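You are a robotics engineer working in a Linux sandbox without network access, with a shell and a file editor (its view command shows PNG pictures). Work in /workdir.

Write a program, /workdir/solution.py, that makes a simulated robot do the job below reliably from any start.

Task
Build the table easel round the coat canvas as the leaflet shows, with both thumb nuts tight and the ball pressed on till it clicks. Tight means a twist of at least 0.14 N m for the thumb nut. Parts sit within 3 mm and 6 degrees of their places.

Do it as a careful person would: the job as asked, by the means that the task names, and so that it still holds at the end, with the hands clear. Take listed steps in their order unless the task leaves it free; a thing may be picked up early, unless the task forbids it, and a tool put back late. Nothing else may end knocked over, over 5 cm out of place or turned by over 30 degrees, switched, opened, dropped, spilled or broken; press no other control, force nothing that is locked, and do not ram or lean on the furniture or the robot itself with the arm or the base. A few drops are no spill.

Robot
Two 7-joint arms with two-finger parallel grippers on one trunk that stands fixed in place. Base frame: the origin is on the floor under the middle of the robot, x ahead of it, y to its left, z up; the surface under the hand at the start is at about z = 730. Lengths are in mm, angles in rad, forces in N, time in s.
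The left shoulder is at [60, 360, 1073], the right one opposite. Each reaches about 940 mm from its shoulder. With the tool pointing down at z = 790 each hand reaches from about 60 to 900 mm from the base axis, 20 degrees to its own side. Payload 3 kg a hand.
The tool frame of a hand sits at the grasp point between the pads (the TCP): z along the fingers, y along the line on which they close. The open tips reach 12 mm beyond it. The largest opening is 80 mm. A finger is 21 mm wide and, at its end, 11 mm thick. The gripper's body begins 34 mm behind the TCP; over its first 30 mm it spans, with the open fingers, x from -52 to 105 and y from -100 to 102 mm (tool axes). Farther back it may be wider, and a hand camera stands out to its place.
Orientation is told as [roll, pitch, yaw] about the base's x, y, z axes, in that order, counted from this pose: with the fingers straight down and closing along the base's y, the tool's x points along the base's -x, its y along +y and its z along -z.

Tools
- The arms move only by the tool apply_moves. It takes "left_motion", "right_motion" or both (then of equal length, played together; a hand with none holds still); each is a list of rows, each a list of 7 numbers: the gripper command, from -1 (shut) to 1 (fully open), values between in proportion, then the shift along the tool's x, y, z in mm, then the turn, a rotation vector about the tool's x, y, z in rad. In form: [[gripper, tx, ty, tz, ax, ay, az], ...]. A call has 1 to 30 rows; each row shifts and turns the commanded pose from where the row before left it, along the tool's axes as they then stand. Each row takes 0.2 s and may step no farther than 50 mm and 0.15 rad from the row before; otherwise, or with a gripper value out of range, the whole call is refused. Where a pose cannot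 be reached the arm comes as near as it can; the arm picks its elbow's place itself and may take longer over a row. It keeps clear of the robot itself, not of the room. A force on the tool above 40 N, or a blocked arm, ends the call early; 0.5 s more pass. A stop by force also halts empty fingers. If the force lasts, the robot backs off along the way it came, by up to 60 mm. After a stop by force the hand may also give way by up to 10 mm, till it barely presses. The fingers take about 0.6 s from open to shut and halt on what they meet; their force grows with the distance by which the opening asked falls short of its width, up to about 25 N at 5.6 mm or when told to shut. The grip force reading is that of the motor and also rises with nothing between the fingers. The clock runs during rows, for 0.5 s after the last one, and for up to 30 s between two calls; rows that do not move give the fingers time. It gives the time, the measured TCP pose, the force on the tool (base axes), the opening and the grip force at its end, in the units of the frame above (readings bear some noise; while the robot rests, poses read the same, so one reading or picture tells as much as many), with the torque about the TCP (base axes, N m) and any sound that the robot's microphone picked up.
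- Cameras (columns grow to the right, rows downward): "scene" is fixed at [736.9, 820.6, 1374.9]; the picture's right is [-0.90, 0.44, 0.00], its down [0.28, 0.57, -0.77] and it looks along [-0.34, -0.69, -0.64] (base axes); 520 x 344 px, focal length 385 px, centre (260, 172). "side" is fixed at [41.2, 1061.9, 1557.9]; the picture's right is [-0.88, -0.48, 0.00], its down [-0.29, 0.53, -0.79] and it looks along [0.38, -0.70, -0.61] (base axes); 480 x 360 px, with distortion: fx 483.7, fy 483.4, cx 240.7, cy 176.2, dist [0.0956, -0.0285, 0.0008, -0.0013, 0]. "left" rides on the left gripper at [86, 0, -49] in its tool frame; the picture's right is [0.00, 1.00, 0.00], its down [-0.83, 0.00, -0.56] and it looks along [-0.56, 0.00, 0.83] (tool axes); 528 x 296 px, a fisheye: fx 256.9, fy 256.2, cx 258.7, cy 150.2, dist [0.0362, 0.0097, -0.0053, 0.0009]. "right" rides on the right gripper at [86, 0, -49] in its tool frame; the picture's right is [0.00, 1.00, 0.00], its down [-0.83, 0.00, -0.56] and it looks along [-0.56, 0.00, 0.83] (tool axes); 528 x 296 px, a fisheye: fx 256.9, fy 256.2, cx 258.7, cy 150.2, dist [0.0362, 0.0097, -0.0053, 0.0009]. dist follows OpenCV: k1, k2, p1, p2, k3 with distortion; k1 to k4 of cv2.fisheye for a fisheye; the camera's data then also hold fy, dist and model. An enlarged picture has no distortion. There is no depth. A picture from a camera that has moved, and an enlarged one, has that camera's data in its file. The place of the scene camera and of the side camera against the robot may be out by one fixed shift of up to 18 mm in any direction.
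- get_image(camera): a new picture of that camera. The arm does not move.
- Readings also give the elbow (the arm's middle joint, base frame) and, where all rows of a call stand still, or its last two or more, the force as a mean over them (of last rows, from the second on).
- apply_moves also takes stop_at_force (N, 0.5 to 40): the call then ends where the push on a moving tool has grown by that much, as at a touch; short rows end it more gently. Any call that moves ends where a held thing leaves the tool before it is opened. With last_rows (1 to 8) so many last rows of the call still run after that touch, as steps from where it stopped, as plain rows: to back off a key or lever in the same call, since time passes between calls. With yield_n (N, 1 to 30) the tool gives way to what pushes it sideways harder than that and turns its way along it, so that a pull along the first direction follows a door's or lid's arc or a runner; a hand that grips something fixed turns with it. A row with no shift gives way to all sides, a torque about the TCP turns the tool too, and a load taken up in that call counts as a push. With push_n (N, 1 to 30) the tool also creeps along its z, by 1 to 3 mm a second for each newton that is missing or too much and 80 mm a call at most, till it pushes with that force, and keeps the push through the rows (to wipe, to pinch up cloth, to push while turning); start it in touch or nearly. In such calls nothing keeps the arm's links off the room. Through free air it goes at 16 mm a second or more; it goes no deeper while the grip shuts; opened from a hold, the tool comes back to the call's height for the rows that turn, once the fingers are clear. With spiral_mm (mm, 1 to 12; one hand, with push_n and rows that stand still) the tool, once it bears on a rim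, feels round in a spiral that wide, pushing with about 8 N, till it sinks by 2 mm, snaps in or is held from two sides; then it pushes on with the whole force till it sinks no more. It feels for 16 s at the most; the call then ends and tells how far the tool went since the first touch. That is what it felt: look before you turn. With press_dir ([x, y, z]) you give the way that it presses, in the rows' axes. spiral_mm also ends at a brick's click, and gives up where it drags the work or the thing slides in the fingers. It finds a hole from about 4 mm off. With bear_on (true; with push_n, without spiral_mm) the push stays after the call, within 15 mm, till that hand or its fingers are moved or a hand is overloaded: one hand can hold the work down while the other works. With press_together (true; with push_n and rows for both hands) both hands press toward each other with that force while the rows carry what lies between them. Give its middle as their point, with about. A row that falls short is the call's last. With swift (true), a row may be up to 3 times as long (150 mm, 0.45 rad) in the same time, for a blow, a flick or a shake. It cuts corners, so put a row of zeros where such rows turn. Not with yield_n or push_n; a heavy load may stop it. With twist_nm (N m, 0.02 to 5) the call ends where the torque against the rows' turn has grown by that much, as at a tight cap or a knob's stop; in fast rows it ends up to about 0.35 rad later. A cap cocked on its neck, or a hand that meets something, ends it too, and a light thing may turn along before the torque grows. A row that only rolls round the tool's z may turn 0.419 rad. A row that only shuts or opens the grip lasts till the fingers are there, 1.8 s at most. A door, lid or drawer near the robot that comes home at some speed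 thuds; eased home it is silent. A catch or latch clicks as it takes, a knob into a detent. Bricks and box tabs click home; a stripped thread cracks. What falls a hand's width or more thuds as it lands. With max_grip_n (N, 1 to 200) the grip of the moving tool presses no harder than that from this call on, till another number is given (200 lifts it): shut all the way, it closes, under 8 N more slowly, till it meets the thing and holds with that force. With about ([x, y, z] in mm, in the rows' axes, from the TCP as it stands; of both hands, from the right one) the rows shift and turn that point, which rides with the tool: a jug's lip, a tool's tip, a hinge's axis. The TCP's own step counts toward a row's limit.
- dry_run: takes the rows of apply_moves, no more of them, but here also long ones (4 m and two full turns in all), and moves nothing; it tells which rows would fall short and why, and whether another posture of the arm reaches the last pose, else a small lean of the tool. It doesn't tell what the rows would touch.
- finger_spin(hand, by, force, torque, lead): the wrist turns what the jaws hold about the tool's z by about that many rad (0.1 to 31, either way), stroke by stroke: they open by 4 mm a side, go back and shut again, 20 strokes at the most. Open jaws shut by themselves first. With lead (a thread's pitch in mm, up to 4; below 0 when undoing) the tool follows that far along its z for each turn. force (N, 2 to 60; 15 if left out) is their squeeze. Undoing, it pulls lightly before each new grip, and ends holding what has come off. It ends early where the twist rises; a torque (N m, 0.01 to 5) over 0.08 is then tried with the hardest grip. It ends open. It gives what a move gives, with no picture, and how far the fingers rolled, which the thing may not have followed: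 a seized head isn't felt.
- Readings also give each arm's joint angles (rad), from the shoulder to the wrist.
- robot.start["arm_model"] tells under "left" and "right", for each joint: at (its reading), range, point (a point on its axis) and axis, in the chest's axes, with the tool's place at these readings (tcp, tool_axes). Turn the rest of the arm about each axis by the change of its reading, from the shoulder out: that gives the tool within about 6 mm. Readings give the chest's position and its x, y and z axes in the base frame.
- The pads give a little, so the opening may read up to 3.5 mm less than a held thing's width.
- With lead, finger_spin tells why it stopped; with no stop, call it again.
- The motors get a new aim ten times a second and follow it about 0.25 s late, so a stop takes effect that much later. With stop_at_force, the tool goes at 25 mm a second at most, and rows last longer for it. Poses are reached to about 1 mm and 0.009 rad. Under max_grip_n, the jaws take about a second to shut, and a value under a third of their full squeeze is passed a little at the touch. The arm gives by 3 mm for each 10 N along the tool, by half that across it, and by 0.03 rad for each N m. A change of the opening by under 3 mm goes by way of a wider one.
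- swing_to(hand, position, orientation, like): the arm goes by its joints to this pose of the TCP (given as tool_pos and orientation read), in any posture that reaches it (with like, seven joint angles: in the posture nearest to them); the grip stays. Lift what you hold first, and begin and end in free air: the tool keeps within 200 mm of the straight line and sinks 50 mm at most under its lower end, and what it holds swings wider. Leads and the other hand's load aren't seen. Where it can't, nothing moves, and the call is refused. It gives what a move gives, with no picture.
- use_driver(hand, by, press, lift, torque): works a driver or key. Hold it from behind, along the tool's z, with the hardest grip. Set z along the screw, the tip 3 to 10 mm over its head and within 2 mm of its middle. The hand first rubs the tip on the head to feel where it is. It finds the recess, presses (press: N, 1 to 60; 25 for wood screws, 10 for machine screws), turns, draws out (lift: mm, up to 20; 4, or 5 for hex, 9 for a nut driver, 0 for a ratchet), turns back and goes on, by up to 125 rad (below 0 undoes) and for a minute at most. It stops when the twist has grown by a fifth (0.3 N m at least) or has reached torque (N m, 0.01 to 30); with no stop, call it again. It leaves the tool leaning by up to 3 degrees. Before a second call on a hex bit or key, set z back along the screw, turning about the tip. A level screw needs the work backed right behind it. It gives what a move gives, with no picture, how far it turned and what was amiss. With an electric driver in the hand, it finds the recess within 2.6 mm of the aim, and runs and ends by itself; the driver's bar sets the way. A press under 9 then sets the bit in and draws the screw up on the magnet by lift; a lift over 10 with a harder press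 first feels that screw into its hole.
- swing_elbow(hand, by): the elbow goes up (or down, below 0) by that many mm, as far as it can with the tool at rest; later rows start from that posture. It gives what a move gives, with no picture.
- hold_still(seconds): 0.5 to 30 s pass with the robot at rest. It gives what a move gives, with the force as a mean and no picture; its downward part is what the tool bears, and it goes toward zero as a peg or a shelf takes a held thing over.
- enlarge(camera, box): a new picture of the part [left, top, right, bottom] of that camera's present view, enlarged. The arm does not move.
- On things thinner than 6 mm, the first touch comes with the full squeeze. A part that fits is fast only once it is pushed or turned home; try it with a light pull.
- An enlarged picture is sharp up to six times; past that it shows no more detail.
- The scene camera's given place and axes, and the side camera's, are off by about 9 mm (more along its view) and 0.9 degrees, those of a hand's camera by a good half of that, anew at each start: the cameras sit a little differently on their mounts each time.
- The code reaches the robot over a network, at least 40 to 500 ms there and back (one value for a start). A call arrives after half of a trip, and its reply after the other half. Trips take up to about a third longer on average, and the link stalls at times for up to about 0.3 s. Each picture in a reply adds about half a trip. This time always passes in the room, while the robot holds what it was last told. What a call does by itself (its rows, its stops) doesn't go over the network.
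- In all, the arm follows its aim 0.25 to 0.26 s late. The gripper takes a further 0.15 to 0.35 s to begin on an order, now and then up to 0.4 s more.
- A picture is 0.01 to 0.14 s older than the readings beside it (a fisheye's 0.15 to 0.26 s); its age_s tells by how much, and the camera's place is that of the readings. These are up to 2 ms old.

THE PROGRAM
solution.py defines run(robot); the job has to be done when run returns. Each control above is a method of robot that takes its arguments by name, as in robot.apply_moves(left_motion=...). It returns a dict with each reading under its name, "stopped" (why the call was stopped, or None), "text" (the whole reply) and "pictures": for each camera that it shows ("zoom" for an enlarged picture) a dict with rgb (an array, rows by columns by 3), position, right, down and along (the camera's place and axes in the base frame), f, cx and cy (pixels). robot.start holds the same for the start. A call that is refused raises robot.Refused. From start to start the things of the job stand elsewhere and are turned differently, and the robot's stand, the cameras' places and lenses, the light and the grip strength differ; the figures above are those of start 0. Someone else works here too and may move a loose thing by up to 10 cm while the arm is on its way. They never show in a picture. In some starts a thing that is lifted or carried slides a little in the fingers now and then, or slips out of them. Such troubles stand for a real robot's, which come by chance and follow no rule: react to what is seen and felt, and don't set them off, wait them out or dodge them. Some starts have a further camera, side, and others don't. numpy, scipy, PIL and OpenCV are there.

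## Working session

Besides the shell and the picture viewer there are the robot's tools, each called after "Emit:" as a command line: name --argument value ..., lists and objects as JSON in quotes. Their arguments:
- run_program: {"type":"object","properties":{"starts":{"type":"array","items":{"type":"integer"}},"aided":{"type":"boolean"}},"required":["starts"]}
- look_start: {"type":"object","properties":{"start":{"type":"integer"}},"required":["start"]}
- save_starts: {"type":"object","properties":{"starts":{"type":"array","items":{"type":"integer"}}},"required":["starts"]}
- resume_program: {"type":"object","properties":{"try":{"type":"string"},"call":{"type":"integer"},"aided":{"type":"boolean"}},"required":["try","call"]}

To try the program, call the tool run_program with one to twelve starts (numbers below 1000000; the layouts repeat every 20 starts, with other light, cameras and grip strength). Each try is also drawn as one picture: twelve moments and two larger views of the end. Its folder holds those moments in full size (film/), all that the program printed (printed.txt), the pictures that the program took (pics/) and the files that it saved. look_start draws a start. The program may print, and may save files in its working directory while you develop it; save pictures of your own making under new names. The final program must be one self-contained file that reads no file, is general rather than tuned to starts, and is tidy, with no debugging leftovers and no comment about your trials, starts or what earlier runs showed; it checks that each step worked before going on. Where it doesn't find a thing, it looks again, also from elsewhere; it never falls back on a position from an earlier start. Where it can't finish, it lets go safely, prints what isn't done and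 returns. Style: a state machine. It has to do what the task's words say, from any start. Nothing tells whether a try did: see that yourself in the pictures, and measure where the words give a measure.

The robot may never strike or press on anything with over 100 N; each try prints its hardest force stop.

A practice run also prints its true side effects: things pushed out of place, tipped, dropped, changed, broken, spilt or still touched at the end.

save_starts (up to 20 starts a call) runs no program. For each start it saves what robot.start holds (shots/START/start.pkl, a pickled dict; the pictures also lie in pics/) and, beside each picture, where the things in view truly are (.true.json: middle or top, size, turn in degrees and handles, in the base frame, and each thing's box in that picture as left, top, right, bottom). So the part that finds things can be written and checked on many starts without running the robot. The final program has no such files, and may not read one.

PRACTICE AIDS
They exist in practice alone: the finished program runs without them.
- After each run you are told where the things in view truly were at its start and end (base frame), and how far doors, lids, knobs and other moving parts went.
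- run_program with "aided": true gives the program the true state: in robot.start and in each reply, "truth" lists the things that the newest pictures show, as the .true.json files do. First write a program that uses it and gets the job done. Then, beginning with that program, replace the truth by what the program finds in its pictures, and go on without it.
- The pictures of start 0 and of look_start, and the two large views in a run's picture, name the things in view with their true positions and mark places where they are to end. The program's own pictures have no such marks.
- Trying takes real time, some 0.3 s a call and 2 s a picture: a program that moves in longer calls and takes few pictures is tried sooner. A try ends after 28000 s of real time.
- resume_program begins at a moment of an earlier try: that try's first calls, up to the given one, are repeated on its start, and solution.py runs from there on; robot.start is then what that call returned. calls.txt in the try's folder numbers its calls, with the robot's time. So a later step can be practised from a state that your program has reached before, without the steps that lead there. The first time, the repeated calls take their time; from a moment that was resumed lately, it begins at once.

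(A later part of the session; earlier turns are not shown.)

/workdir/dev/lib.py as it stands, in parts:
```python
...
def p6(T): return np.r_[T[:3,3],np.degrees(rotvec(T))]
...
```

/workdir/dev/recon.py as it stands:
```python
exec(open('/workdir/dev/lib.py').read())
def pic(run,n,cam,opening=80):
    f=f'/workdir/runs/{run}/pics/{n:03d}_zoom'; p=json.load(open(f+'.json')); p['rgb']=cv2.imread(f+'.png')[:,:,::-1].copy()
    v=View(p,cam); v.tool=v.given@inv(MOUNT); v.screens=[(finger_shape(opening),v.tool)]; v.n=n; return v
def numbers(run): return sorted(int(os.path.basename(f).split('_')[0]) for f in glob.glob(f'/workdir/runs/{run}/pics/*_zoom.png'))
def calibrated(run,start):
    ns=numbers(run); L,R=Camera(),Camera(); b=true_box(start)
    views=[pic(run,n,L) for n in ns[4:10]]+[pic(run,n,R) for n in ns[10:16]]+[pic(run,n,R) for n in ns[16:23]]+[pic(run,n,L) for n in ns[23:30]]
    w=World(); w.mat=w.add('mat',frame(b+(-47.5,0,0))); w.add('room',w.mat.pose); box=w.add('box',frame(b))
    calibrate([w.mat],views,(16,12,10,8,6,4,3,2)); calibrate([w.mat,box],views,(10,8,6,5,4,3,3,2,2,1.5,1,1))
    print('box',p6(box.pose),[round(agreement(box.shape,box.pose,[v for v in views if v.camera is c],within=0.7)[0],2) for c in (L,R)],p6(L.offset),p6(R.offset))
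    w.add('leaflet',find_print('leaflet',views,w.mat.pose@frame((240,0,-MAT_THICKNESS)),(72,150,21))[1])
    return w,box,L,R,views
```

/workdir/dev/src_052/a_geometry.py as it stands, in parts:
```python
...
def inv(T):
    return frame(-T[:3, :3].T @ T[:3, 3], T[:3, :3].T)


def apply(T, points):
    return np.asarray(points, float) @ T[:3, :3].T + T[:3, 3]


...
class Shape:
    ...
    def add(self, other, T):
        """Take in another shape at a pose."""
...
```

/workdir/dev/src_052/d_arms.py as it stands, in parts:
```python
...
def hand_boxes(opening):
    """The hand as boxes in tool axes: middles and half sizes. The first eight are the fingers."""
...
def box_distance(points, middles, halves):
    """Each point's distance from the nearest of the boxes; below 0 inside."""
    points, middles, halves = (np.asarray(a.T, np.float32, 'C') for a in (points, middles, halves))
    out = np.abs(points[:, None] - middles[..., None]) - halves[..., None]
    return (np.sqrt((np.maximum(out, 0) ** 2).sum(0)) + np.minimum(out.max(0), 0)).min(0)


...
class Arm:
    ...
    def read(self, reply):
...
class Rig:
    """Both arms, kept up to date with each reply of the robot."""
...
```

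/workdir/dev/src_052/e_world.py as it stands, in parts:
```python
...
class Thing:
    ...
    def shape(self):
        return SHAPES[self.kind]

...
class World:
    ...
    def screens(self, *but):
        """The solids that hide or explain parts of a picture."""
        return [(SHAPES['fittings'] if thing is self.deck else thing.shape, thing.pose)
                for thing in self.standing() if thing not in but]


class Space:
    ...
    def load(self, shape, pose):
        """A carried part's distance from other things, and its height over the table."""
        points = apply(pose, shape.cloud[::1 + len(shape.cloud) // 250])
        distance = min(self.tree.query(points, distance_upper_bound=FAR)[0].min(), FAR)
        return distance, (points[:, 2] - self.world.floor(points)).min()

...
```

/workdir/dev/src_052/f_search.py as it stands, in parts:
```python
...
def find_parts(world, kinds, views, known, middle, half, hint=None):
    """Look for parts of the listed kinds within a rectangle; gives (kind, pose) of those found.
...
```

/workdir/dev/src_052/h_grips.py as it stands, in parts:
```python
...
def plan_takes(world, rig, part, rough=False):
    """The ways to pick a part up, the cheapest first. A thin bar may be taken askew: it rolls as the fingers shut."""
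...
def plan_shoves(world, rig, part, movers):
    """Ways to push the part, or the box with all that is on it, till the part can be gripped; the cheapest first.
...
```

View /workdir/dev/end_165.png

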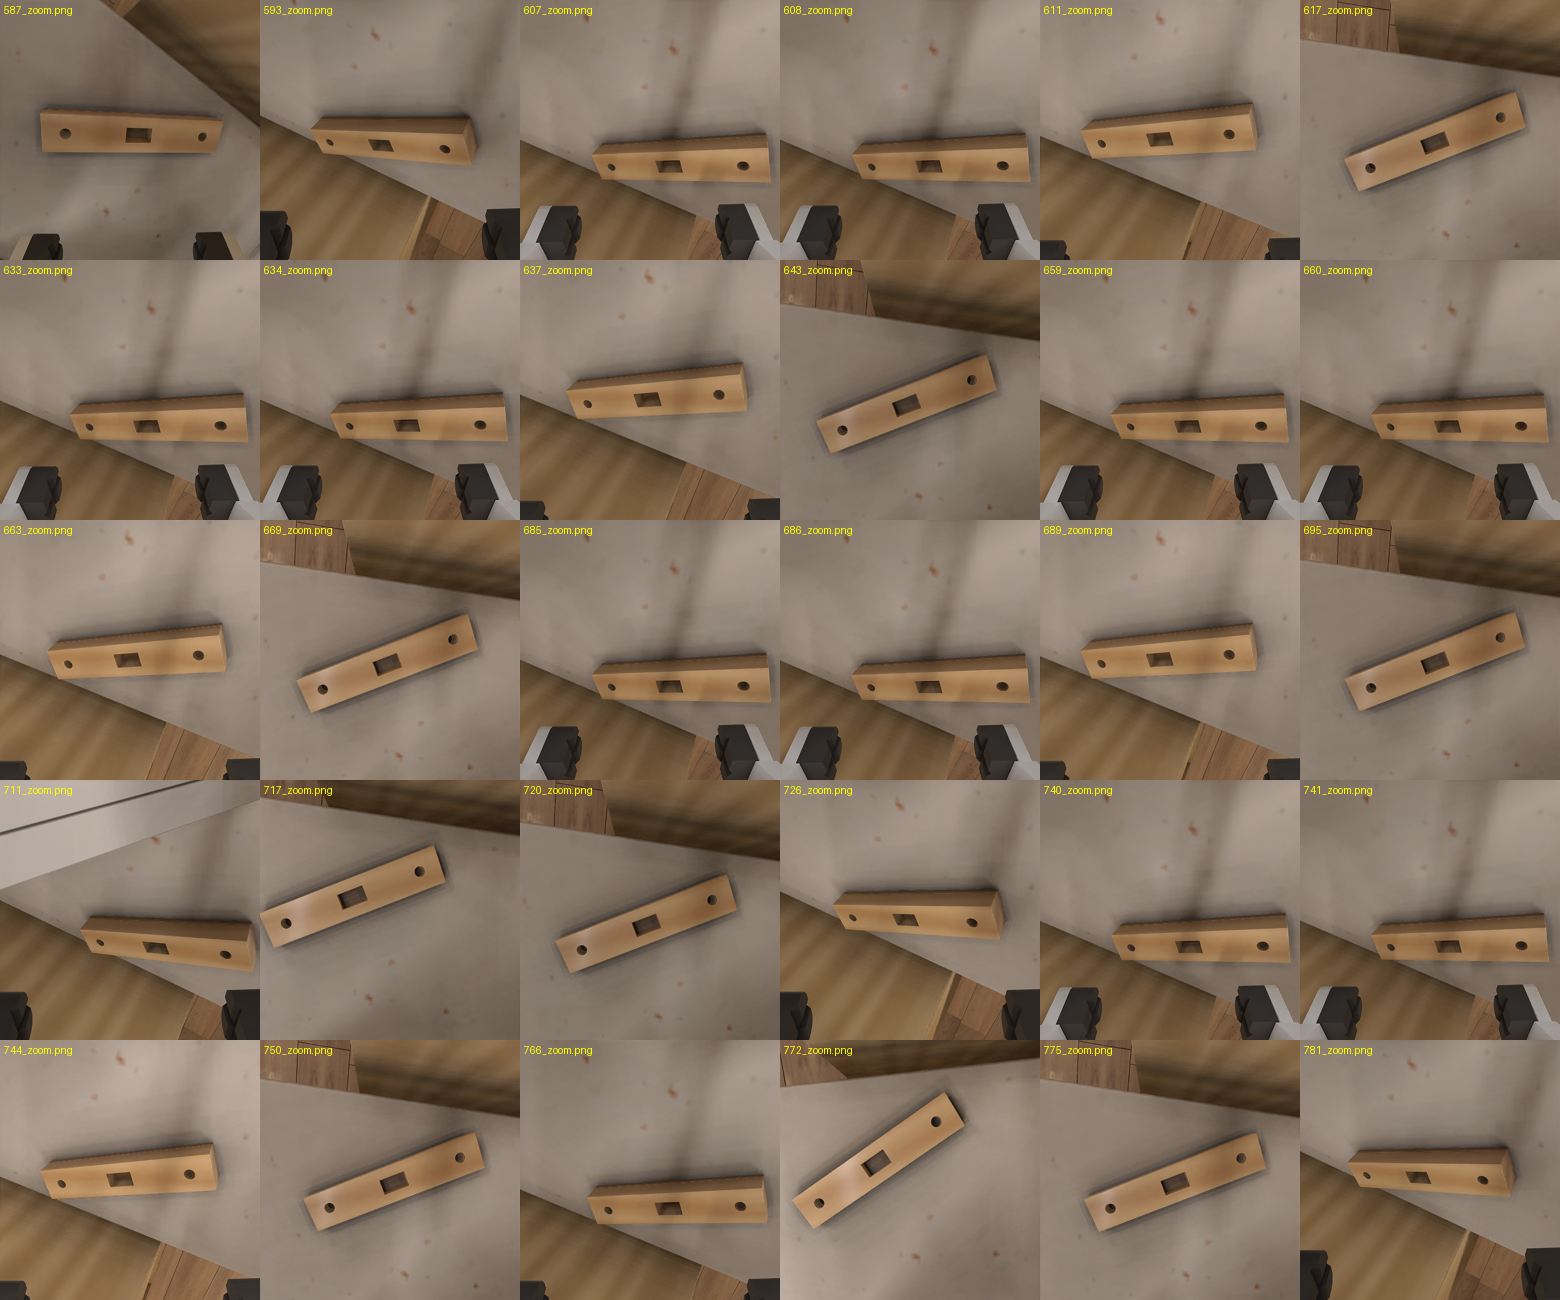

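View /workdir/dev/pegs_160.png

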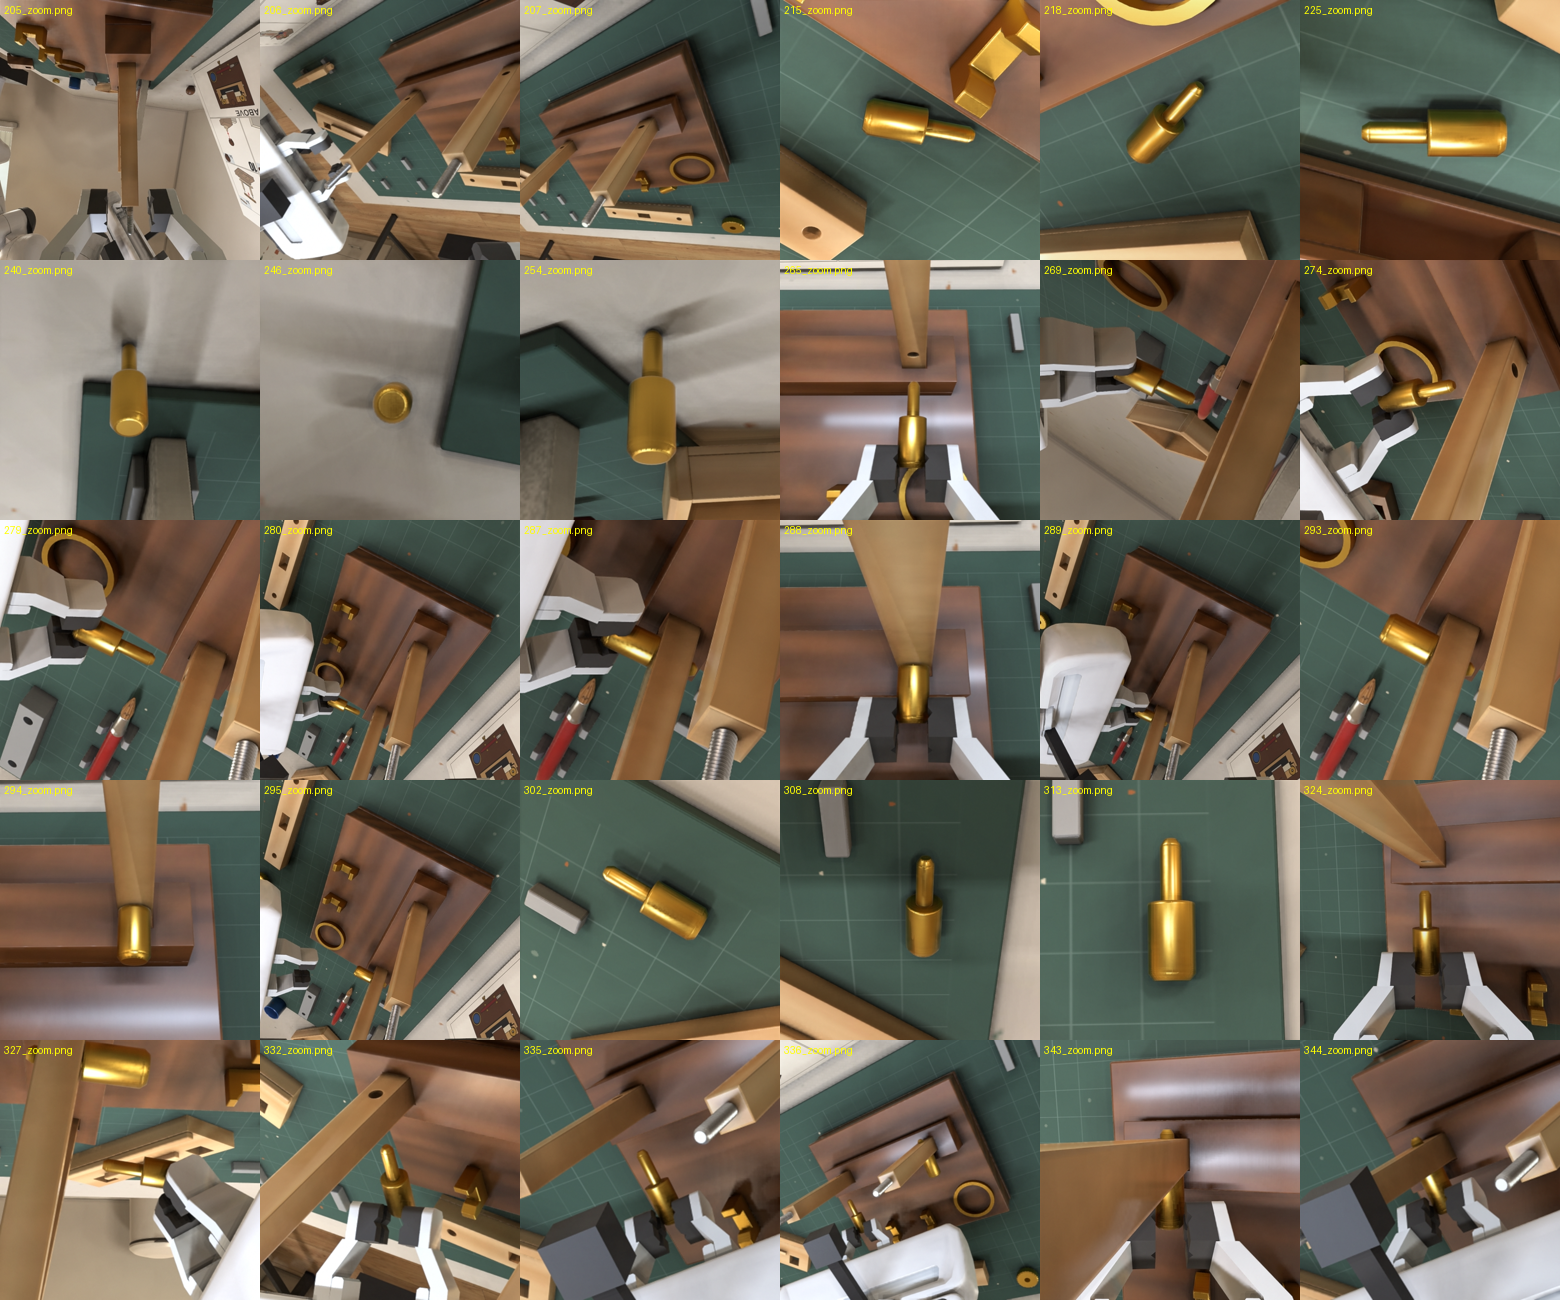

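```bash
cd /workdir; sed -n 590,660p runs/052_start165/calls.txt | awk '{printf "%s:%s:%s  ", $1,$2,$4}'; echo; sed -n 1,290p src/k_builder.py | grep -v "# dev" | cut -c1-125
```

```text
590:1087.4:hold_still  591:1087.5:enlarge  592:1100.7:apply_moves  593:1103.2:swing_to  594:1106.1:swing_to  595:1109.0:swing_to  596:1111.1:swing_to  597:1113.3:apply_moves  598:1115.7:apply_moves  599:1119.1:apply_moves  600:1122.3:apply_moves  601:1123.7:apply_moves  602:1126.0:swing_to  603:1127.8:swing_to  604:1129.4:swing_to  605:1130.6:hold_still  606:1130.7:enlarge  607:1131.6:enlarge  608:1134.5:swing_to  609:1135.7:hold_still  610:1135.8:enlarge  611:1138.4:swing_to  612:1141.0:swing_to  613:1143.5:swing_to  614:1145.2:swing_to  615:1146.4:hold_still  616:1146.5:enlarge  617:1161.9:apply_moves  618:1164.4:swing_to  619:1167.3:swing_to  620:1170.2:swing_to  621:1172.4:swing_to  622:1174.6:apply_moves  623:1177.0:apply_moves  624:1180.4:apply_moves  625:1183.5:apply_moves  626:1184.9:apply_moves  627:1187.2:swing_to  628:1189.0:swing_to  629:1190.6:swing_to  630:1191.8:hold_still  631:1191.9:enlarge  632:1192.7:enlarge  633:1195.4:swing_to  634:1196.6:hold_still  635:1196.6:enlarge  636:1199.0:swing_to  637:1201.6:swing_to  638:1204.1:swing_to  639:1205.7:swing_to  640:1206.9:hold_still  641:1207.0:enlarge  642:1221.5:apply_moves  643:1224.1:swing_to  644:1227.0:swing_to  645:1229.8:swing_to  646:1232.0:swing_to  647:1234.2:apply_moves  648:1236.5:apply_moves  649:1240.0:apply_moves  650:1243.2:apply_moves  651:1244.5:apply_moves  652:1246.3:swing_to  653:1247.8:swing_to  654:1248.8:swing_to  655:1250.0:hold_still  656:1250.1:enlarge  657:1252.6:swing_to  658:1255.4:swing_to  659:1258.2:swing_to  660:1260.0:swing_to  
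# ---------------------------------------------------------------------------
# The state machine
# ---------------------------------------------------------------------------

State = enum.Enum('State', 'SURVEY FORESEE NEXT_STEP FIND SHOVE SHIFT_BOX PICK CARRY HAND_OVER PUT_DOWN ALIGN '
                           'RECHECK INSERT CONFIRM SCREW VERIFY PUSH RECOVER REVIEW FINISH GIVE_UP DONE')
AT_EASEL = (State.INSERT, State.CONFIRM, State.SCREW, State.PUSH)
PATIENCE = 12              # how often one step may come back to the same state
FAULTS = (Trouble, ArithmeticError, LookupError, ValueError, cv2.error)      # the last ones: a fit came to nothing


class Builder:
    """Builds the easel step by step. Each state is a method that gives the next state."""

    def __init__(self, robot):
        self.rig, self.world = Rig(robot), World()
        self.scout, self.easel = Scout(self.rig, self.world), None
        self.state, self.failed = State.SURVEY, None
        self.visits = Counter()            # of each state, in the present step
        self.step = self.part = self.arm = None
        self.views = None                  # of the part where it lies
        self.option = None                 # the planned use of a grip
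        self.errands = []                  # parts that are only to be set aside, the last one first
        self.set_aside = []                # in the present step
        self.box_shifted = False           # it is moved once at most, so that it stays near its place
        self.fastened = False              # the nut has been felt to be tight, or the ball heard to click
        self.misses = 0                    # looks in a row that did not show the part in its place
        self.doubted = None                # the name of a step done that is to be checked again
        self.doubts = Counter()            # how often each has been
        self.trusted = []                  # those that a close look has borne out, in the present step

    def run(self):
        while self.state is not State.DONE:
            self.visits[self.state] += 1
            try:
                self.state = getattr(self, self.state.name.lower())()
            except FAULTS as trouble:
                print(f'{self.state.name}: {trouble}')
                if self.state is not State.RECOVER:
                    self.failed = self.state
                if self.option and self.state not in (State.FIND, State.VERIFY, State.RECOVER):
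                    self.option.arm.snags.append(self.option.tool)
                self.state = State.RECOVER
            if self.visits[self.state] >= PATIENCE:
                self.state = State.GIVE_UP

    # ----- measuring the present step's part against its place -----

    def place(self, offset=(0, 0, 0)):
        return self.easel.place(self.step, offset)

    def shortfall(self):
        return self.easel.shortfall(self.step, self.part)

    def watch(self, points, subject, ahead=()):
        """Pictures of some points of a subject, from the working hand and from the free one at several places.

        They are chosen to tell best where things are across the part's way in. The free hand ends
        well clear of the poses ahead of the working one.
        """
        watcher, middle = self.rig.other(self.arm), points.mean(0)
        size = 2 * np.linalg.norm(points - middle, axis=1).max() + 60
        axis = self.place()[:3, :3] @ unit(self.step.way[0])
        views = [self.arm.picture(middle, size)]

        def dislike(directions):
            sights = [unit(view.eye - middle) * (1 if i else 0.6) for i, view in enumerate(views)]
            known = 1.05 * np.eye(3) + sum(s @ s * np.eye(3) - np.outer(s, s) for s in sights)
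            spread = np.linalg.inv(known - directions[:, :, None] * directions[:, None])
            return (2.5 * np.log(np.trace(spread, axis1=1, axis2=2) - spread @ axis @ axis)
                    + sum(2.0 * (directions @ sight > 0.97) for sight in sights[1:]))

        for distance, clear_of in ((170, ()), (170, ()), (250, ahead))[:3 if ahead else 2]:
            if go_and_see(self.world, watcher, points, max(distance, size), dislike, [subject], clear_of,
                          (54, 41, 29, 17)):
                views.append(watcher.picture(middle, size))
            elif clear_of:
                park(self.world, watcher)
        return views

    def watch_way(self):
        """Pictures of the held part and the mouth of its hole; the free hand ends clear of the way in and out."""
        arm, step, vertices = self.arm, self.step, self.part.shape.vertices
        ahead = [self.place(offset) @ arm.grasp for offset in offsets_in(step)[::2]]
        ahead += [arm.pose, ahead[0] @ frame(-STROKE * Z)]
        entry = apply(self.place(step.way[-1]), vertices[::1 + len(vertices) // 40])
        return self.watch(np.vstack([outline_points(self.part), entry]), self.part, ahead)

    def glance(self):
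        """A picture of the part from each hand as it stands."""
        return [arm.picture(self.part.centre, 2 * self.part.shape.radius + 60) for arm in self.rig.arms]

    def with_box(self, views):
        """The views and a wider one, after they have been used to follow the box."""
        views = [*views, self.rig.other(self.arm).picture(self.easel.box.centre, 280)]
        self.easel.follow_box(views)
        return views

    def play(self):
        """The certainty of the held part's pose: it can slide between the pads and turn about their line."""
        tilt = 0.02 if self.part.kind in ROUND else 0.003
        return certainty((4, 0.2, 4, tilt, 0.02 if self.part.kind == 'ball' else 0.07, tilt), self.part, self.arm.pose)

    def measure_grasp(self, views):
        """See how the part lies in the fingers."""
        arm, part, others = self.arm, self.part, self.world.screens(self.part)
        starts = [part.pose, *scan(part.shape, part.pose, slides(arm.pose, Y, 21, 0.3), views, others)]
        starts = [right_way_round(part.kind, pose, views) for pose in starts]
        pose, share = best_fit(part.shape, starts, views, others, self.play(), 0.06)
        part.pose, arm.grasp = pose, inv(pose) @ arm.pose

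    def measure_held(self, views):
        """Renew the poses of the held part and of the easel from the same pictures."""
        arm, part = self.arm, self.part
        self.measure_grasp(views)
        self.easel.measure(self.with_box(views), [Tie(part, None, part.pose, self.play())])
        arm.grasp = inv(part.pose) @ arm.pose

    def locate(self, step, part, views):
        """Look for a step's part along its way in; tells whether it is there."""
        views = self.with_box(views)
        others, axis = self.world.screens(part), unit(step.way[0])
        short, entry = max(self.easel.miss(step, part)[0], 0), min(np.linalg.norm(step.way[0]), 20)
        shorts = sorted(np.arange(0, max(short, entry) + 6, 5), key=lambda distance: abs(distance - short))
        starts = [self.easel.place(step, distance * axis) for distance in shorts]
        play = FITS[step.kind].play + np.r_[0.7 + 3 * np.abs(axis), 0, 0, 0]
        last, part.pose = part.pose, starts[0]
        margin = 0.07 if part is self.arm.held else 0.02
        part.pose = best_fit(part.shape, starts, views, others, certainty(play, part, starts[0]), margin)[0]
        self.easel.measure(views, self.easel.ties(step, part, slack=3))
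        share, count = agreement(part.shape, part.pose, views, others, 0.7)
        if share < 0.55 or count < 30:
            part.pose = last
            return False
        return True

    def gone_in(self, views):
        """See anew where the held part is; tells whether it has entered its hole."""
        step, arm = self.step, self.arm
        if not self.locate(step, self.part, views):
            self.measure_held(views)
        depth, aside = self.easel.miss(step, self.part, TIPS.get(step.kind, np.zeros(3)))
        arm.grasp = inv(self.part.pose) @ arm.pose
        return -6 < depth < max(np.linalg.norm(step.way[0]) - 2.5, 3) and np.linalg.norm(aside) < 3.5

    def doubt(self, views, least):
        """Take note of a built part that the views do not bear out; tells whether there is one."""
        self.doubted = next((name for name in self.easel.doubtful(views, least)
                             if self.doubts[name] < 2 and name not in self.trusted), None)
        return bool(self.doubted)

    # ----- states -----

    def survey(self):
        self.world.things, self.world.mat = [], None
        self.scout.survey()
        self.easel = Easel(self.world, self.scout.box)
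        return State.FORESEE

    def foresee(self):
        """Parts that the growing easel would shut in are to be set aside first."""
        self.errands = [part for part in self.world.loose() if self.easel.shuts_in(self.rig, part)]
        return State.NEXT_STEP

    def next_step(self):
        self.visits.clear()
        self.world.forget('bump')
        self.fastened, self.option, self.set_aside, self.trusted = False, None, [], []
        for arm in self.rig.arms:
            arm.snags = []
        if self.doubted:
            self.step, self.part, self.fastened = NAMED[self.doubted], self.easel.parts[self.doubted], True
            self.doubts[self.doubted] += 1
            self.doubted = None
            return State.VERIFY
        self.step = next((step for step in STEPS if step.name not in self.easel.parts), None)
        return State.FIND if self.step else State.REVIEW

    def berth(self, world):
        return None if self.errands else self.easel.berth(world, self.rig, self.step, self.part)

    def plan_from_table(self, world):
        takes = plan_takes(world, self.rig, self.part, rough=bool(self.errands))
        routes = [plan_route(world, self.rig, self.part, takes, self.berth(world))]
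        if self.errands and self.part.kind != 'canvas' and not any(take.cost < 9 for take in takes):
            means = [('shove', [self.part])]
            if not (self.box_shifted or world.on_deck(self.part)):
                means.append(('shift_box', list(self.easel.parts.values())))
            routes += [Route(push.cost + 3, by, push) for by, movers in means
                       for push in plan_shoves(world, self.rig, self.part, movers)]
        return min(routes, key=lambda route: route.cost)

    def find(self):
        """Look at the part, and choose a grip from which it can go on; what is in the way is set aside first."""
        wanted = self.errands[-1] if self.errands else Thing(self.step.kind, self.place())
        part, self.views = self.scout.find(wanted.kind, wanted.centre)
        self.part = part
        route, snagged = self.plan_from_table(self.world), self.visits[State.PICK] > 1 + self.visits[State.CARRY]
        if route.cost > 7 or snagged:
            points = [outline_points(part)]
            if not self.errands:
                points += [apply(self.place(offset), part.shape.vertices) for offset in offsets_in(self.step)]
            movable = [thing for thing in self.world.loose() if thing not in (part, *self.errands, *self.set_aside)]
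            thing = hindrance(self.world, np.vstack(points), movable, route.cost + 3 * snagged, self.plan_from_table)
            if thing:
                self.errands.append(thing)
                return State.FIND
        if not route.by:
            if self.errands:
                return self.end_errand()
            if part in self.set_aside:
                self.set_aside = []
                self.world.forget('bump')
                raise Trouble(f'the {self.step.name} cannot be gripped where it lies')
            self.errands.append(part)
            return State.FIND
        if route.by in ('shove', 'shift_box'):
            self.option = route.option
            return State[route.by.upper()]
        self.option = route.option.before
        return State.PICK

    def end_errand(self):
        self.set_aside += [self.part, self.errands.pop()]
        self.visits = Counter({State.RECOVER: self.visits[State.RECOVER]})
        return State.NEXT_STEP if self.doubted else State.FIND

    def shove(self):
        """Push the part along the table, to where the fingers can close on it."""
        self.scout.take_turn(self.option.arm)
        self.part.pose = shifted(self.part.pose, push_along(self.world, self.option, 4))
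        return State.FIND

    def shift_box(self):
        """Push the box a little way off a part that lies too close to it."""
        self.scout.take_turn(self.option.arm)
        self.easel.lost = self.box_shifted = True
        self.easel.move_to(shifted(self.easel.box.pose, push_along(self.world, self.option, 14)))
        self.easel.move_to(self.scout.find_box())
        self.errands = [part for part in self.world.loose() if part not in self.errands
                        and self.easel.shuts_in(self.rig, part)] + self.errands
        return State.FIND

    def pick(self):
        """Take a last look at the part from above it, and take it up."""
        take, part = self.option, self.part
        arm = self.arm = self.scout.take_turn(take.arm)
        arm.set_opening(take.opening)
        travel(self.world, arm, take.tool @ frame(-STROKE * Z), take.posture)
        view, others = arm.picture(part.centre, 2 * part.shape.radius + 30), self.world.screens(part)
        pose = fit(part.shape, part.pose, [*self.views, view], (2, 1.5, 1, 0.7), (2, 2, 1, 0.003, 0.003, 0.03), others)
        share, count = agreement(part.shape, pose, [view], others, 1.0)
        if count > 15 and share < 0.45:
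            raise Trouble(f'the {part.kind} is no longer where it was')
        try:
            grasp(arm, part, pose @ inv(part.pose) @ take.tool, take.grip)
        except Bump:
            if self.visits[State.PICK] > 1 + self.visits[State.CARRY]:
                self.world.mark_bump(arm)
            raise
        arm.move(shifted(arm.aim, 15 * Z), shifted(arm.aim, 60 * Z))
        return State.CARRY

    def hold(self):
        """The present grip, as an option to go on from."""
        return Option(0, self.arm, Grip(self.arm.grasp, max(self.arm.width, self.arm.opening - 2), 0, margin=0.2))

    def carry(self):
        """Take the part to where it waits at the easel, or else see to a change of the grip."""
        arm, berth = self.arm, self.berth(self.world)
        route = plan_route(self.world, self.rig, self.part, [self.hold()], berth)
        if not route.by:
            self.option = plan_drop(self.world, self.rig, self.part, self.hold())
            return State.PUT_DOWN
```

```bash
cd /workdir; sed -n 2318,2385p solution.py; grep -n "^def shove\|^def push\|^def nudge\|^def take_up\|^def pick" solution.py; cat dev/t146.py | head -60
```

```text
def awkwardness(world, rig, part, rough=False):
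    return min([take.cost for take in plan_takes(world, rig, part, rough)] + [HOPELESS])


def shoves(points, lean):
    """Poses of the shut fingers just behind some points, to push them along x over a table at z = 0."""
    found, fingers = [], box_corners(*hand_boxes(0))[:8].reshape(-1, 3)
    rear = points[points[:, 0] < points[:, 0].min() + 10]
    top = rear[:, 2].max()
    for yaw, tilt, roll in itertools.product(np.arange(12) * np.pi / 6, np.arange(-36, 37, 6) * DEG, {lean, -lean}):
        pose = frame(R=rot(yaw * Z) @ rot(tilt * Y) @ rot(roll * X) @ TOOL_DOWN)
        x, y, z = apply(pose, fingers).T
        front, lift = x[z < z.min() + top].max(), np.clip(top - 14, 5.5, 20)
        pose = shifted(pose, (rear[:, 0].min() - SHOVE_GAP - front, -y[z < z.min() + 1].mean(), lift - z.min()))
        if box_distance(apply(inv(pose), points[::1 + len(points) // 2000]), *hand_boxes(0)).min() > 3:
            found.append(Grip(pose, 0.0, abs(np.sin(2 * yaw)) + abs(tilt) + 2 * lean))
    return found


def plan_shoves(world, rig, part, movers):
    """Ways to push the part, or the box with all that is on it, till the part can be gripped; the cheapest first.

    Each option is the end of a push, and follows its start.
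    """
    thing, space, found = movers[0], Space(world, rig.arms[0], but=movers, alone=True), []
    foot = np.r_[thing.centre[:2], world.floor(thing.centre) + DECK * world.on_deck(thing)]
    least = min(space.load(thing.shape, thing.pose)[0] - 1.2, 3)
    facing, count, forms = (np.eye(3), 12, PART_SHOVES) if thing is part else (thing.pose[:3, :3], 4, BOX_SHOVES)
    for (length, lean), heading in itertools.product(forms, np.arange(count) * 2 * np.pi / count):
        if (length > 65 or lean) and any(push.cost < 7 for push in found):
            break
        start = frame(foot, facing @ rot(heading * Z))
        shifts = np.linspace(0, length, max(6, length // 13))[:, None] * start[:3, 0]
        gone = shifts * (1 - SHOVE_GAP / length)
        if world.on_table(foot + shifts[-1] + 60 * start[:3, 0]) and all(
                space.load(thing.shape, shifted(thing.pose, shift))[0] > least for shift in gone):
            berth = Berth(world, rig, thing, [shifted(start, shift) for shift in shifts], (0,), turning=False)
            options = fresh_options(rig.arms, shoves(apply(inv(start) @ thing.pose, thing.shape.cloud), lean))
            for first in berth.extend(options)[:1]:
                moved = {each: Thing(each.kind, shifted(each.pose, gone[-1])) for each in movers}
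                then = World([moved.get(each, each) for each in world.things if each.built_in], world.mat)
                cost = first.cost + awkwardness(then, rig, moved.get(part, part), rough=True)
                found.append(first._replace(cost=cost, tool=shifted(first.tool, shifts[-1]), before=first))
    return cheapest_first(found)


# ---------------------------------------------------------------------------
# Changing the grip: from hand to hand, or by way of the table
# ---------------------------------------------------------------------------

PASSING_SPARE = 12.0
# The directions that may point up when a part is put down, each with a cost.
STEADY_RESTS = {**{kind: [(ups[0], 0)] for kind, ups in RESTS.items()}, 'canvas': [(Z, 0)],
                'upright': [(Y, 0), (X, 0)], 'mast': [(X, 0), (Y, 0.2)], 'rail': [(Z, 0), (X, 0.5)],
                'peg': [(X, 0), (Z, 5)], 'nut': [(Z, 0), (-Z, 0.5)]}
SETTLING = ('nut', 'rail', 'peg')                      # these settle if they are let go at a slant


def hands_apart(poses, opening, other_opening):
    """The gap between a hand and another at each of some poses in its axes."""
    (middles, halves), (others, other_halves) = hand_boxes(round(opening)), hand_boxes(round(other_opening))
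    theirs = poses[:, :3, :3].transpose(0, 2, 1)
    crossed = unit(np.cross(np.eye(3)[:, None], theirs[:, None]).reshape(-1, 9, 3))
    axes = np.concatenate([np.broadcast_to(np.eye(3), theirs.shape), theirs, crossed], 1).transpose(0, 2, 1)
    centres = (others @ theirs + poses[:, None, :3, 3]) @ axes
    extents = (halves @ np.abs(axes))[:, :, None] + (other_halves @ np.abs(theirs @ axes))[:, None]
    return (np.abs((middles @ axes)[:, :, None] - centres[:, None]) - extents).max(3).min((1, 2))
554:def nudge(pose, centre, step):
2181:def push_direction(kind):
2323:def shoves(points, lean):
2766:def push_along(world, option, force):
exec(open('/workdir/dev/recon.py').read())
import types
note=lambda *a:None
T,L,R=pickle.load(open('/workdir/dev/w146.pkl','rb'))
w=World()
for k,P,bi in T: w.add(k,P).built_in=bi
w.mat=w.things[0]; box=next(t for t in w.things if t.kind=='box'); e=Easel(w,box)
peg=min((t for t in w.things if t.kind=='peg'),key=lambda t:-t.centre[0])
views=[pic('050_start146',n,c,80) for n,c in ((95,R),(98,R))]
rig=Rig(types.SimpleNamespace(start=pickle.load(open('/workdir/shots/6/start.pkl','rb'))))
if __name__=='__main__':
    print('peg',p6(peg.pose),peg.centre,peg.pose[:3,2], 'canvas',[p6(t.pose) for t in w.things if t.kind=='canvas'])
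    for n in (91,95,98,102): print(n,p6(pic('050_start146',n,R).tool))
    (k,P),=find_parts(w,['peg'],views,w.screens(peg),peg.centre,(50,50),peg); peg.pose=lay_flat(w,k,P,views,w.screens(peg)); print('peg',p6(peg.pose),peg.centre,peg.pose[:3,2])
    for nm,ww in (('all',w),('bare',w.without(*[t for t in w.loose() if t is not peg])),('nocanvas',w.without(*[t for t in w.loose() if t.kind=='canvas'])),('noleaf',w.without(*[t for t in w.things if t.kind=='leaflet']))):
        t=time.time(); tk=plan_takes(ww,rig,peg,True); print(nm,len(tk),[(round(o.cost,1),o.arm.side,o.grip.width) for o in tk[:3]],round(time.time()-t,1))
    for mv in ([peg],[box]):
        t=time.time(); ps=plan_shoves(w,rig,peg,mv); print(mv[0].kind,len(ps),[(round(o.cost,1),round(o.before.cost,1),o.arm.side,(o.tool-o.before.tool)[:2,3].round()) for o in ps[:8]],round(time.time()-t,1))
    print('shuts',e.shuts_in(rig,peg))
    pickle.dump(peg.pose,open('/workdir/dev/peg146.pkl','wb'))
```

```bash
cd /workdir; sed -n 2766,2790p solution.py; cat dev/recon.py | head -40; cat runs/052_start165/pics/607_zoom.json | head -c 600; echo; ls runs/052_start165/film; awk '$1>=440 && $1<=592 {printf "%s:%s:%s ", $1,$2,substr($4,1,5)}' runs/052_start165/calls.txt
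```

```text
def push_along(world, option, force):
    """Push a thing over the table with the shut fingers, with that force at most; gives about how far it went."""
    arm, start = option.arm, option.before
    arm.set_opening(0)
    travel(world, arm, start.tool @ frame(-STROKE * Z), start.posture)
    come_up(arm, start.tool)
    arm.feel(option.tool, force, pace=2.5)
    gone = (arm.pose - start.tool)[:3, 3] * (1, 1, 0)
    arm.move(start.tool, start.tool @ frame(-STROKE * Z))
    arm.set_opening(60)
    return unit(gone) * max(np.linalg.norm(gone) - SHOVE_GAP, 0)


class Insertion:
    """Feeds a held part into its place with a light touch. Each further attempt searches more widely."""

    def __init__(self, arm, easel, step, attempt):
        self.arm, self.easel, self.step, self.part = arm, easel, step, arm.held
        self.axis, self.entry = unit(step.way[0]), np.linalg.norm(step.way[0])
        self.across = swing(Z, self.axis)[:, :2]
        self.spread = 0.3 + 0.1 * min(attempt, 4)
        self.aside = np.zeros(3)                           # from where the pictures put the hole
        self.point = TIPS.get(step.kind, np.zeros(3))      # the point of the part that is being fed
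        self.pivot = None                                  # the hole that is on its upright already
        self.sag = np.eye(4)                               # the steady miss of the arm's smallest moves
exec(open('/workdir/dev/lib.py').read())
def pic(run,n,cam,opening=80):
    f=f'/workdir/runs/{run}/pics/{n:03d}_zoom'; p=json.load(open(f+'.json')); p['rgb']=cv2.imread(f+'.png')[:,:,::-1].copy()
    v=View(p,cam); v.tool=v.given@inv(MOUNT); v.screens=[(finger_shape(opening),v.tool)]; v.n=n; return v
def numbers(run): return sorted(int(os.path.basename(f).split('_')[0]) for f in glob.glob(f'/workdir/runs/{run}/pics/*_zoom.png'))
def calibrated(run,start):
    ns=numbers(run); L,R=Camera(),Camera(); b=true_box(start)
    views=[pic(run,n,L) for n in ns[4:10]]+[pic(run,n,R) for n in ns[10:16]]+[pic(run,n,R) for n in ns[16:23]]+[pic(run,n,L) for n in ns[23:30]]
    w=World(); w.mat=w.add('mat',frame(b+(-47.5,0,0))); w.add('room',w.mat.pose); box=w.add('box',frame(b))
    calibrate([w.mat],views,(16,12,10,8,6,4,3,2)); calibrate([w.mat,box],views,(10,8,6,5,4,3,3,2,2,1.5,1,1))
    print('box',p6(box.pose),[round(agreement(box.shape,box.pose,[v for v in views if v.camera is c],within=0.7)[0],2) for c in (L,R)],p6(L.offset),p6(R.offset))
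    w.add('leaflet',find_print('leaflet',views,w.mat.pose@frame((240,0,-MAT_THICKNESS)),(72,150,21))[1])
    return w,box,L,R,views
{"position": [811.8, 451.9, 871.6], "right": [-0.918, -0.196, -0.3449], "down": [-0.3498, 0.81, 0.4707], "along": [0.1871, 0.5527, -0.8121], "f": 463.6, "cx": 265.5, "cy": 255.6, "age_s": 0.197}
00_0s.png
01_47s.png
02_87s.png
03_175s.png
04_244s.png
05_340s.png
06_480s.png
07_662s.png
08_866s.png
09_1101s.png
10_1292s.png
11_1435s.png
440:736.7:hold_ 441:736.8:enlar 442:738.4:swing 443:740.7:swing 444:742.0:swing 445:743.2:hold_ 446:743.3:enlar 447:757.8:apply 448:759.5:swing 449:760.7:swing 450:763.7:swing 451:766.6:swing 452:768.0:swing 453:768.9:swing 454:770.1:hold_ 455:770.2:enlar 456:772.5:apply 457:774.9:apply 458:776.1:apply 459:778.3:apply 460:779.1:apply 461:781.3:apply 462:784.3:swing 463:787.0:swing 464:788.6:swing 465:789.8:hold_ 466:789.9:enlar 467:792.1:swing 468:794.9:swing 469:796.4:swing 470:797.6:hold_ 471:797.7:enlar 472:800.4:swing 473:801.5:swing 474:802.7:hold_ 475:802.8:enlar 476:806.3:swing 477:807.5:hold_ 478:807.6:enlar 479:821.8:apply 480:825.6:swing 481:828.2:swing 482:829.4:hold_ 483:829.5:enlar 484:831.8:apply 485:834.3:apply 486:835.5:apply 487:837.7:apply 488:853.1:swing 489:854.3:apply 490:856.6:apply 491:859.8:swing 492:862.0:swing 493:864.2:swing 494:865.9:swing 495:867.1:hold_ 496:867.2:enlar 497:870.1:swing 498:871.3:hold_ 499:871.4:enlar 500:874.1:swing 501:876.8:swing 502:879.5:swing 503:881.2:swing 504:882.4:hold_ 505:882.5:enlar 506:885.2:swing 507:887.1:swing 508:888.5:swing 509:889.6:hold_ 510:889.7:enlar 511:894.1:swing 512:895.8:swing 513:898.1:swing 514:899.3:hold_ 515:899.4:enlar 516:902.6:swing 517:905.0:swing 518:907.4:swing 519:909.7:swing 520:910.9:hold_ 521:911.0:enlar 522:935.1:apply 523:937.7:swing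 524:940.6:swing 525:943.5:swing 526:945.8:swing 527:948.0:apply 528:950.4:apply 529:952.8:apply 530:955.6:apply 531:957.0:apply 532:960.5:swing 533:963.1:swing 534:965.7:swing 535:968.1:swing 536:969.2:hold_ 537:969.3:enlar 538:971.7:swing 539:974.1:swing 540:976.4:swing 541:977.8:swing 542:979.0:hold_ 543:979.0:enlar 544:991.9:apply 545:993.5:swing 546:994.5:swing 547:996.7:apply 548:999.1:apply 549:1002.5:apply 550:1005.8:apply 551:1007.2:apply 552:1009.5:swing 553:1011.3:swing 554:1012.8:swing 555:1014.0:hold_ 556:1014.1:enlar 557:1014.9:enlar 558:1017.4:swing 559:1018.6:hold_ 560:1018.7:enlar 561:1020.8:swing 562:1023.4:swing 563:1026.0:swing 564:1027.6:swing 565:1028.8:hold_ 566:1028.9:enlar 567:1042.1:apply 568:1044.6:swing 569:1047.5:swing 570:1050.4:swing 571:1052.5:swing 572:1054.8:apply 573:1057.2:apply 574:1060.8:apply 575:1064.0:apply 576:1065.4:apply 577:1067.5:swing 578:1069.4:swing 579:1070.9:swing 580:1072.1:hold_ 581:1072.2:enlar 582:1073.2:enlar 583:1075.8:swing 584:1077.0:hold_ 585:1077.1:enlar 586:1079.4:swing 587:1082.0:swing 588:1084.6:swing 589:1086.2:swing 590:1087.4:hold_ 591:1087.5:enlar 592:1100.7:apply 
```

```bash
cd /workdir; python3 - <<'E'
import os
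from PIL import Image, ImageDraw
d='runs/052_start165/pics'
fs=[os.path.join(d,f) for f in sorted((f for f in os.listdir(d) if f.endswith('.png')), key=lambda f:int(f.split('_')[0]))][-60:-30]
W=H=260; cols=6
out=Image.new('RGB',(cols*W,5*H))
for i,f in enumerate(fs):
    im=Image.open(f).convert('RGB'); im.thumbnail((W,H)); out.paste(im,((i%cols)*W,(i//cols)*H))
    ImageDraw.Draw(out).text(((i%cols)*W+4,(i//cols)*H+4),os.path.basename(f),fill=(255,255,0))
out.save('dev/mid_165.png')
E
```

```text
(no output)
```

View /workdir/dev/mid_165.png

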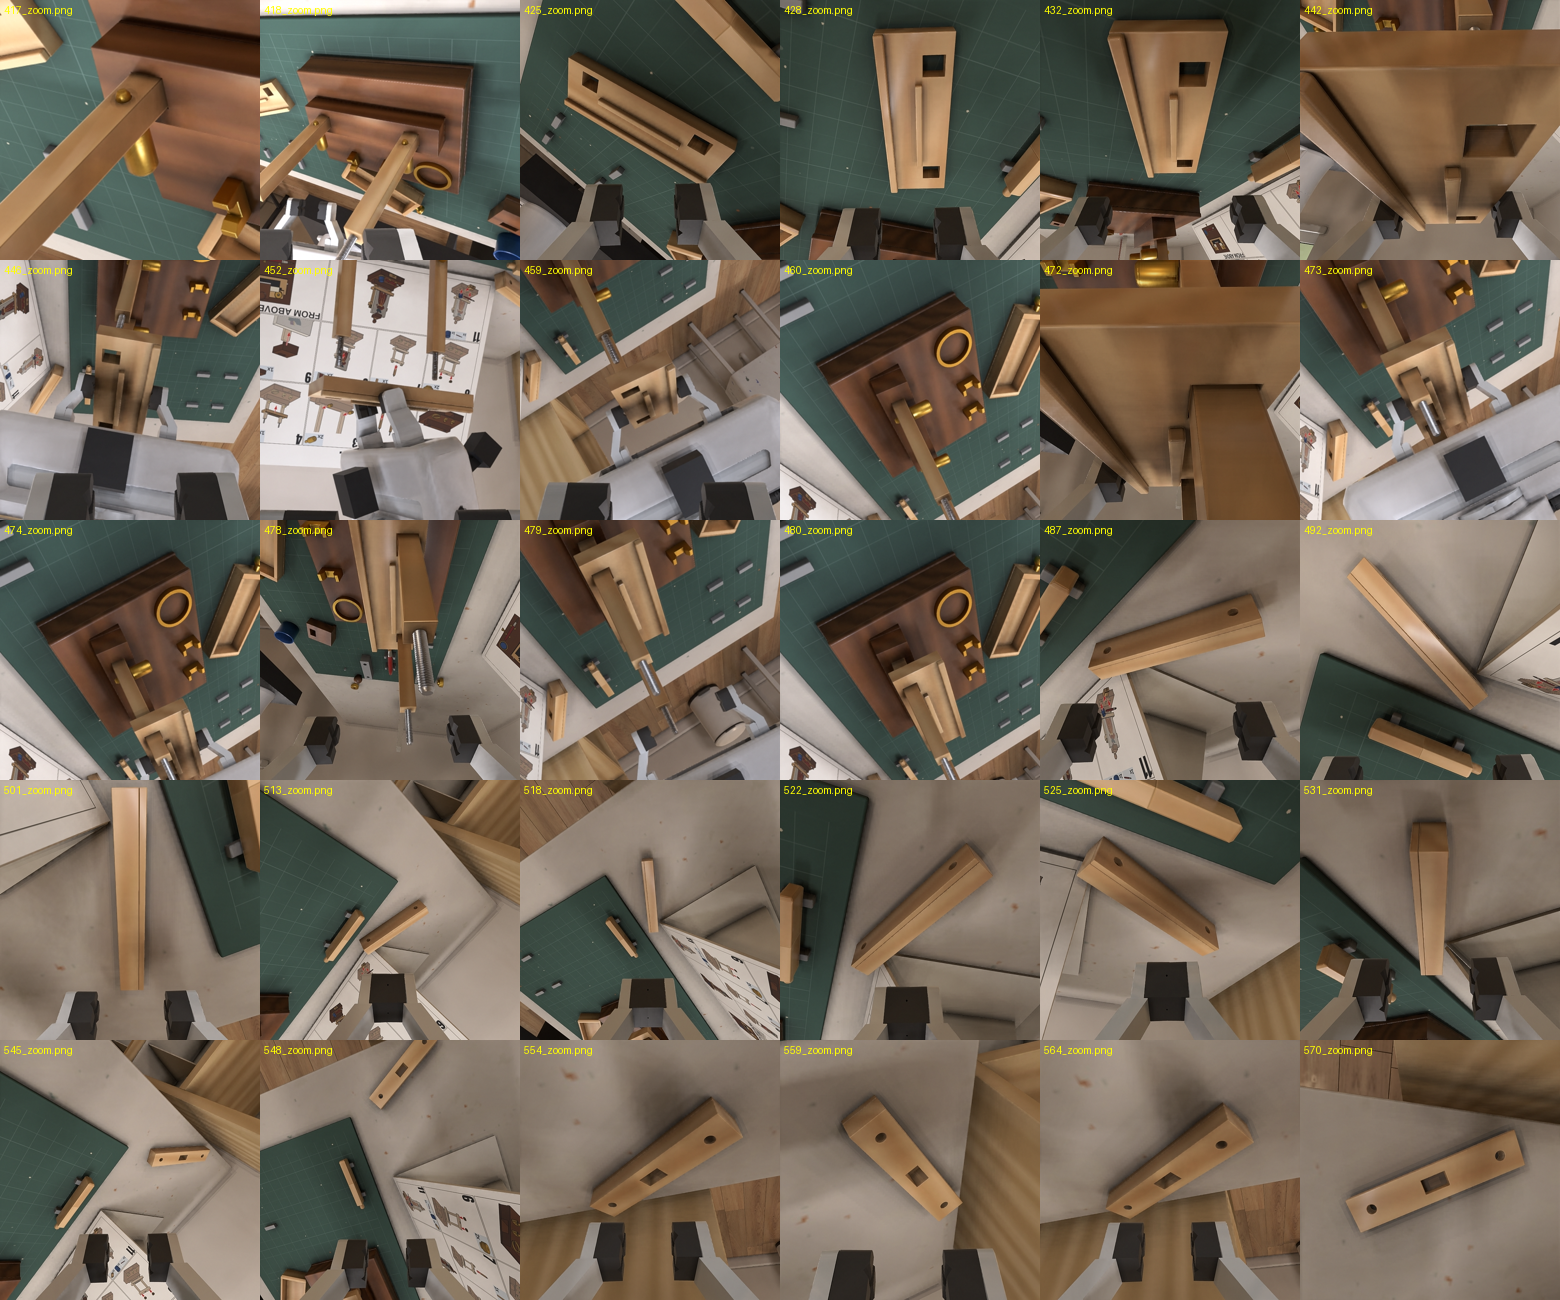

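```bash
cd /workdir; cat > dev/t165.py <<'E'
exec(open('/workdir/dev/recon.py').read())
import types
note=lambda *a:None
w,box,L,R,views=calibrated('052_start165',5)
rig=Rig(types.SimpleNamespace(start=pickle.load(open('/workdir/shots/5/start.pkl','rb'))))
vs=[pic('052_start165',n,L,60) for n in (611,617)]
(k,P),=find_parts(w,['rail'],vs,w.screens(),np.array([820,561,739.]),(60,60))
rail=w.add('rail',P); print('rail',p6(rail.pose),rail.centre)
pickle.dump(([(t.kind,t.pose,t.built_in) for t in w.things],L,R),open('/workdir/dev/w165.pkl','wb'))
tk=plan_takes(w,rig,rail,True); print('takes',len(tk),[(round(o.cost,1),o.arm.side) for o in tk[:3]])
for o in plan_shoves(w,rig,rail,[rail])[:6]:
    pts=apply(rail.pose,rail.shape.cloud)
    print(round(o.cost,1),o.arm.side,(o.tool-o.before.tool)[:2,3].round(),'gap at start/end',[round(box_distance(apply(inv(T),pts),*hand_boxes(0)).min(),1) for T in (o.before.tool,o.tool)])
E
timeout 100 python3 dev/t165.py 2>&1 | tail -20
```

```text
box [587.54 180.09 738.28   0.    -0.     0.05] [np.float64(0.9), np.float64(0.88)] [ 1.28 -0.84 -3.07  0.45  0.07  0.66] [-1.11  0.9   3.37  0.07 -0.06  0.25]
rail [820.05 561.66 728.83  -0.1   -0.29 117.83] [820.02 561.64 737.83]
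takes 0 []
3.7 left [ 30. -18.] gap at start/end [np.float32(17.1), np.float32(3.9)]
4.3 left [ 18. -30.] gap at start/end [np.float32(9.7), np.float32(-3.7)]
5.9 left [ 56. -32.] gap at start/end [np.float32(17.1), np.float32(-3.5)]
30.0 left [30. 18.] gap at start/end [np.float32(7.8), np.float32(-4.1)]
30.2 left [35.  0.] gap at start/end [np.float32(17.3), np.float32(3.1)]
30.2 left [65.  0.] gap at start/end [np.float32(17.3), np.float32(-3.7)]
```

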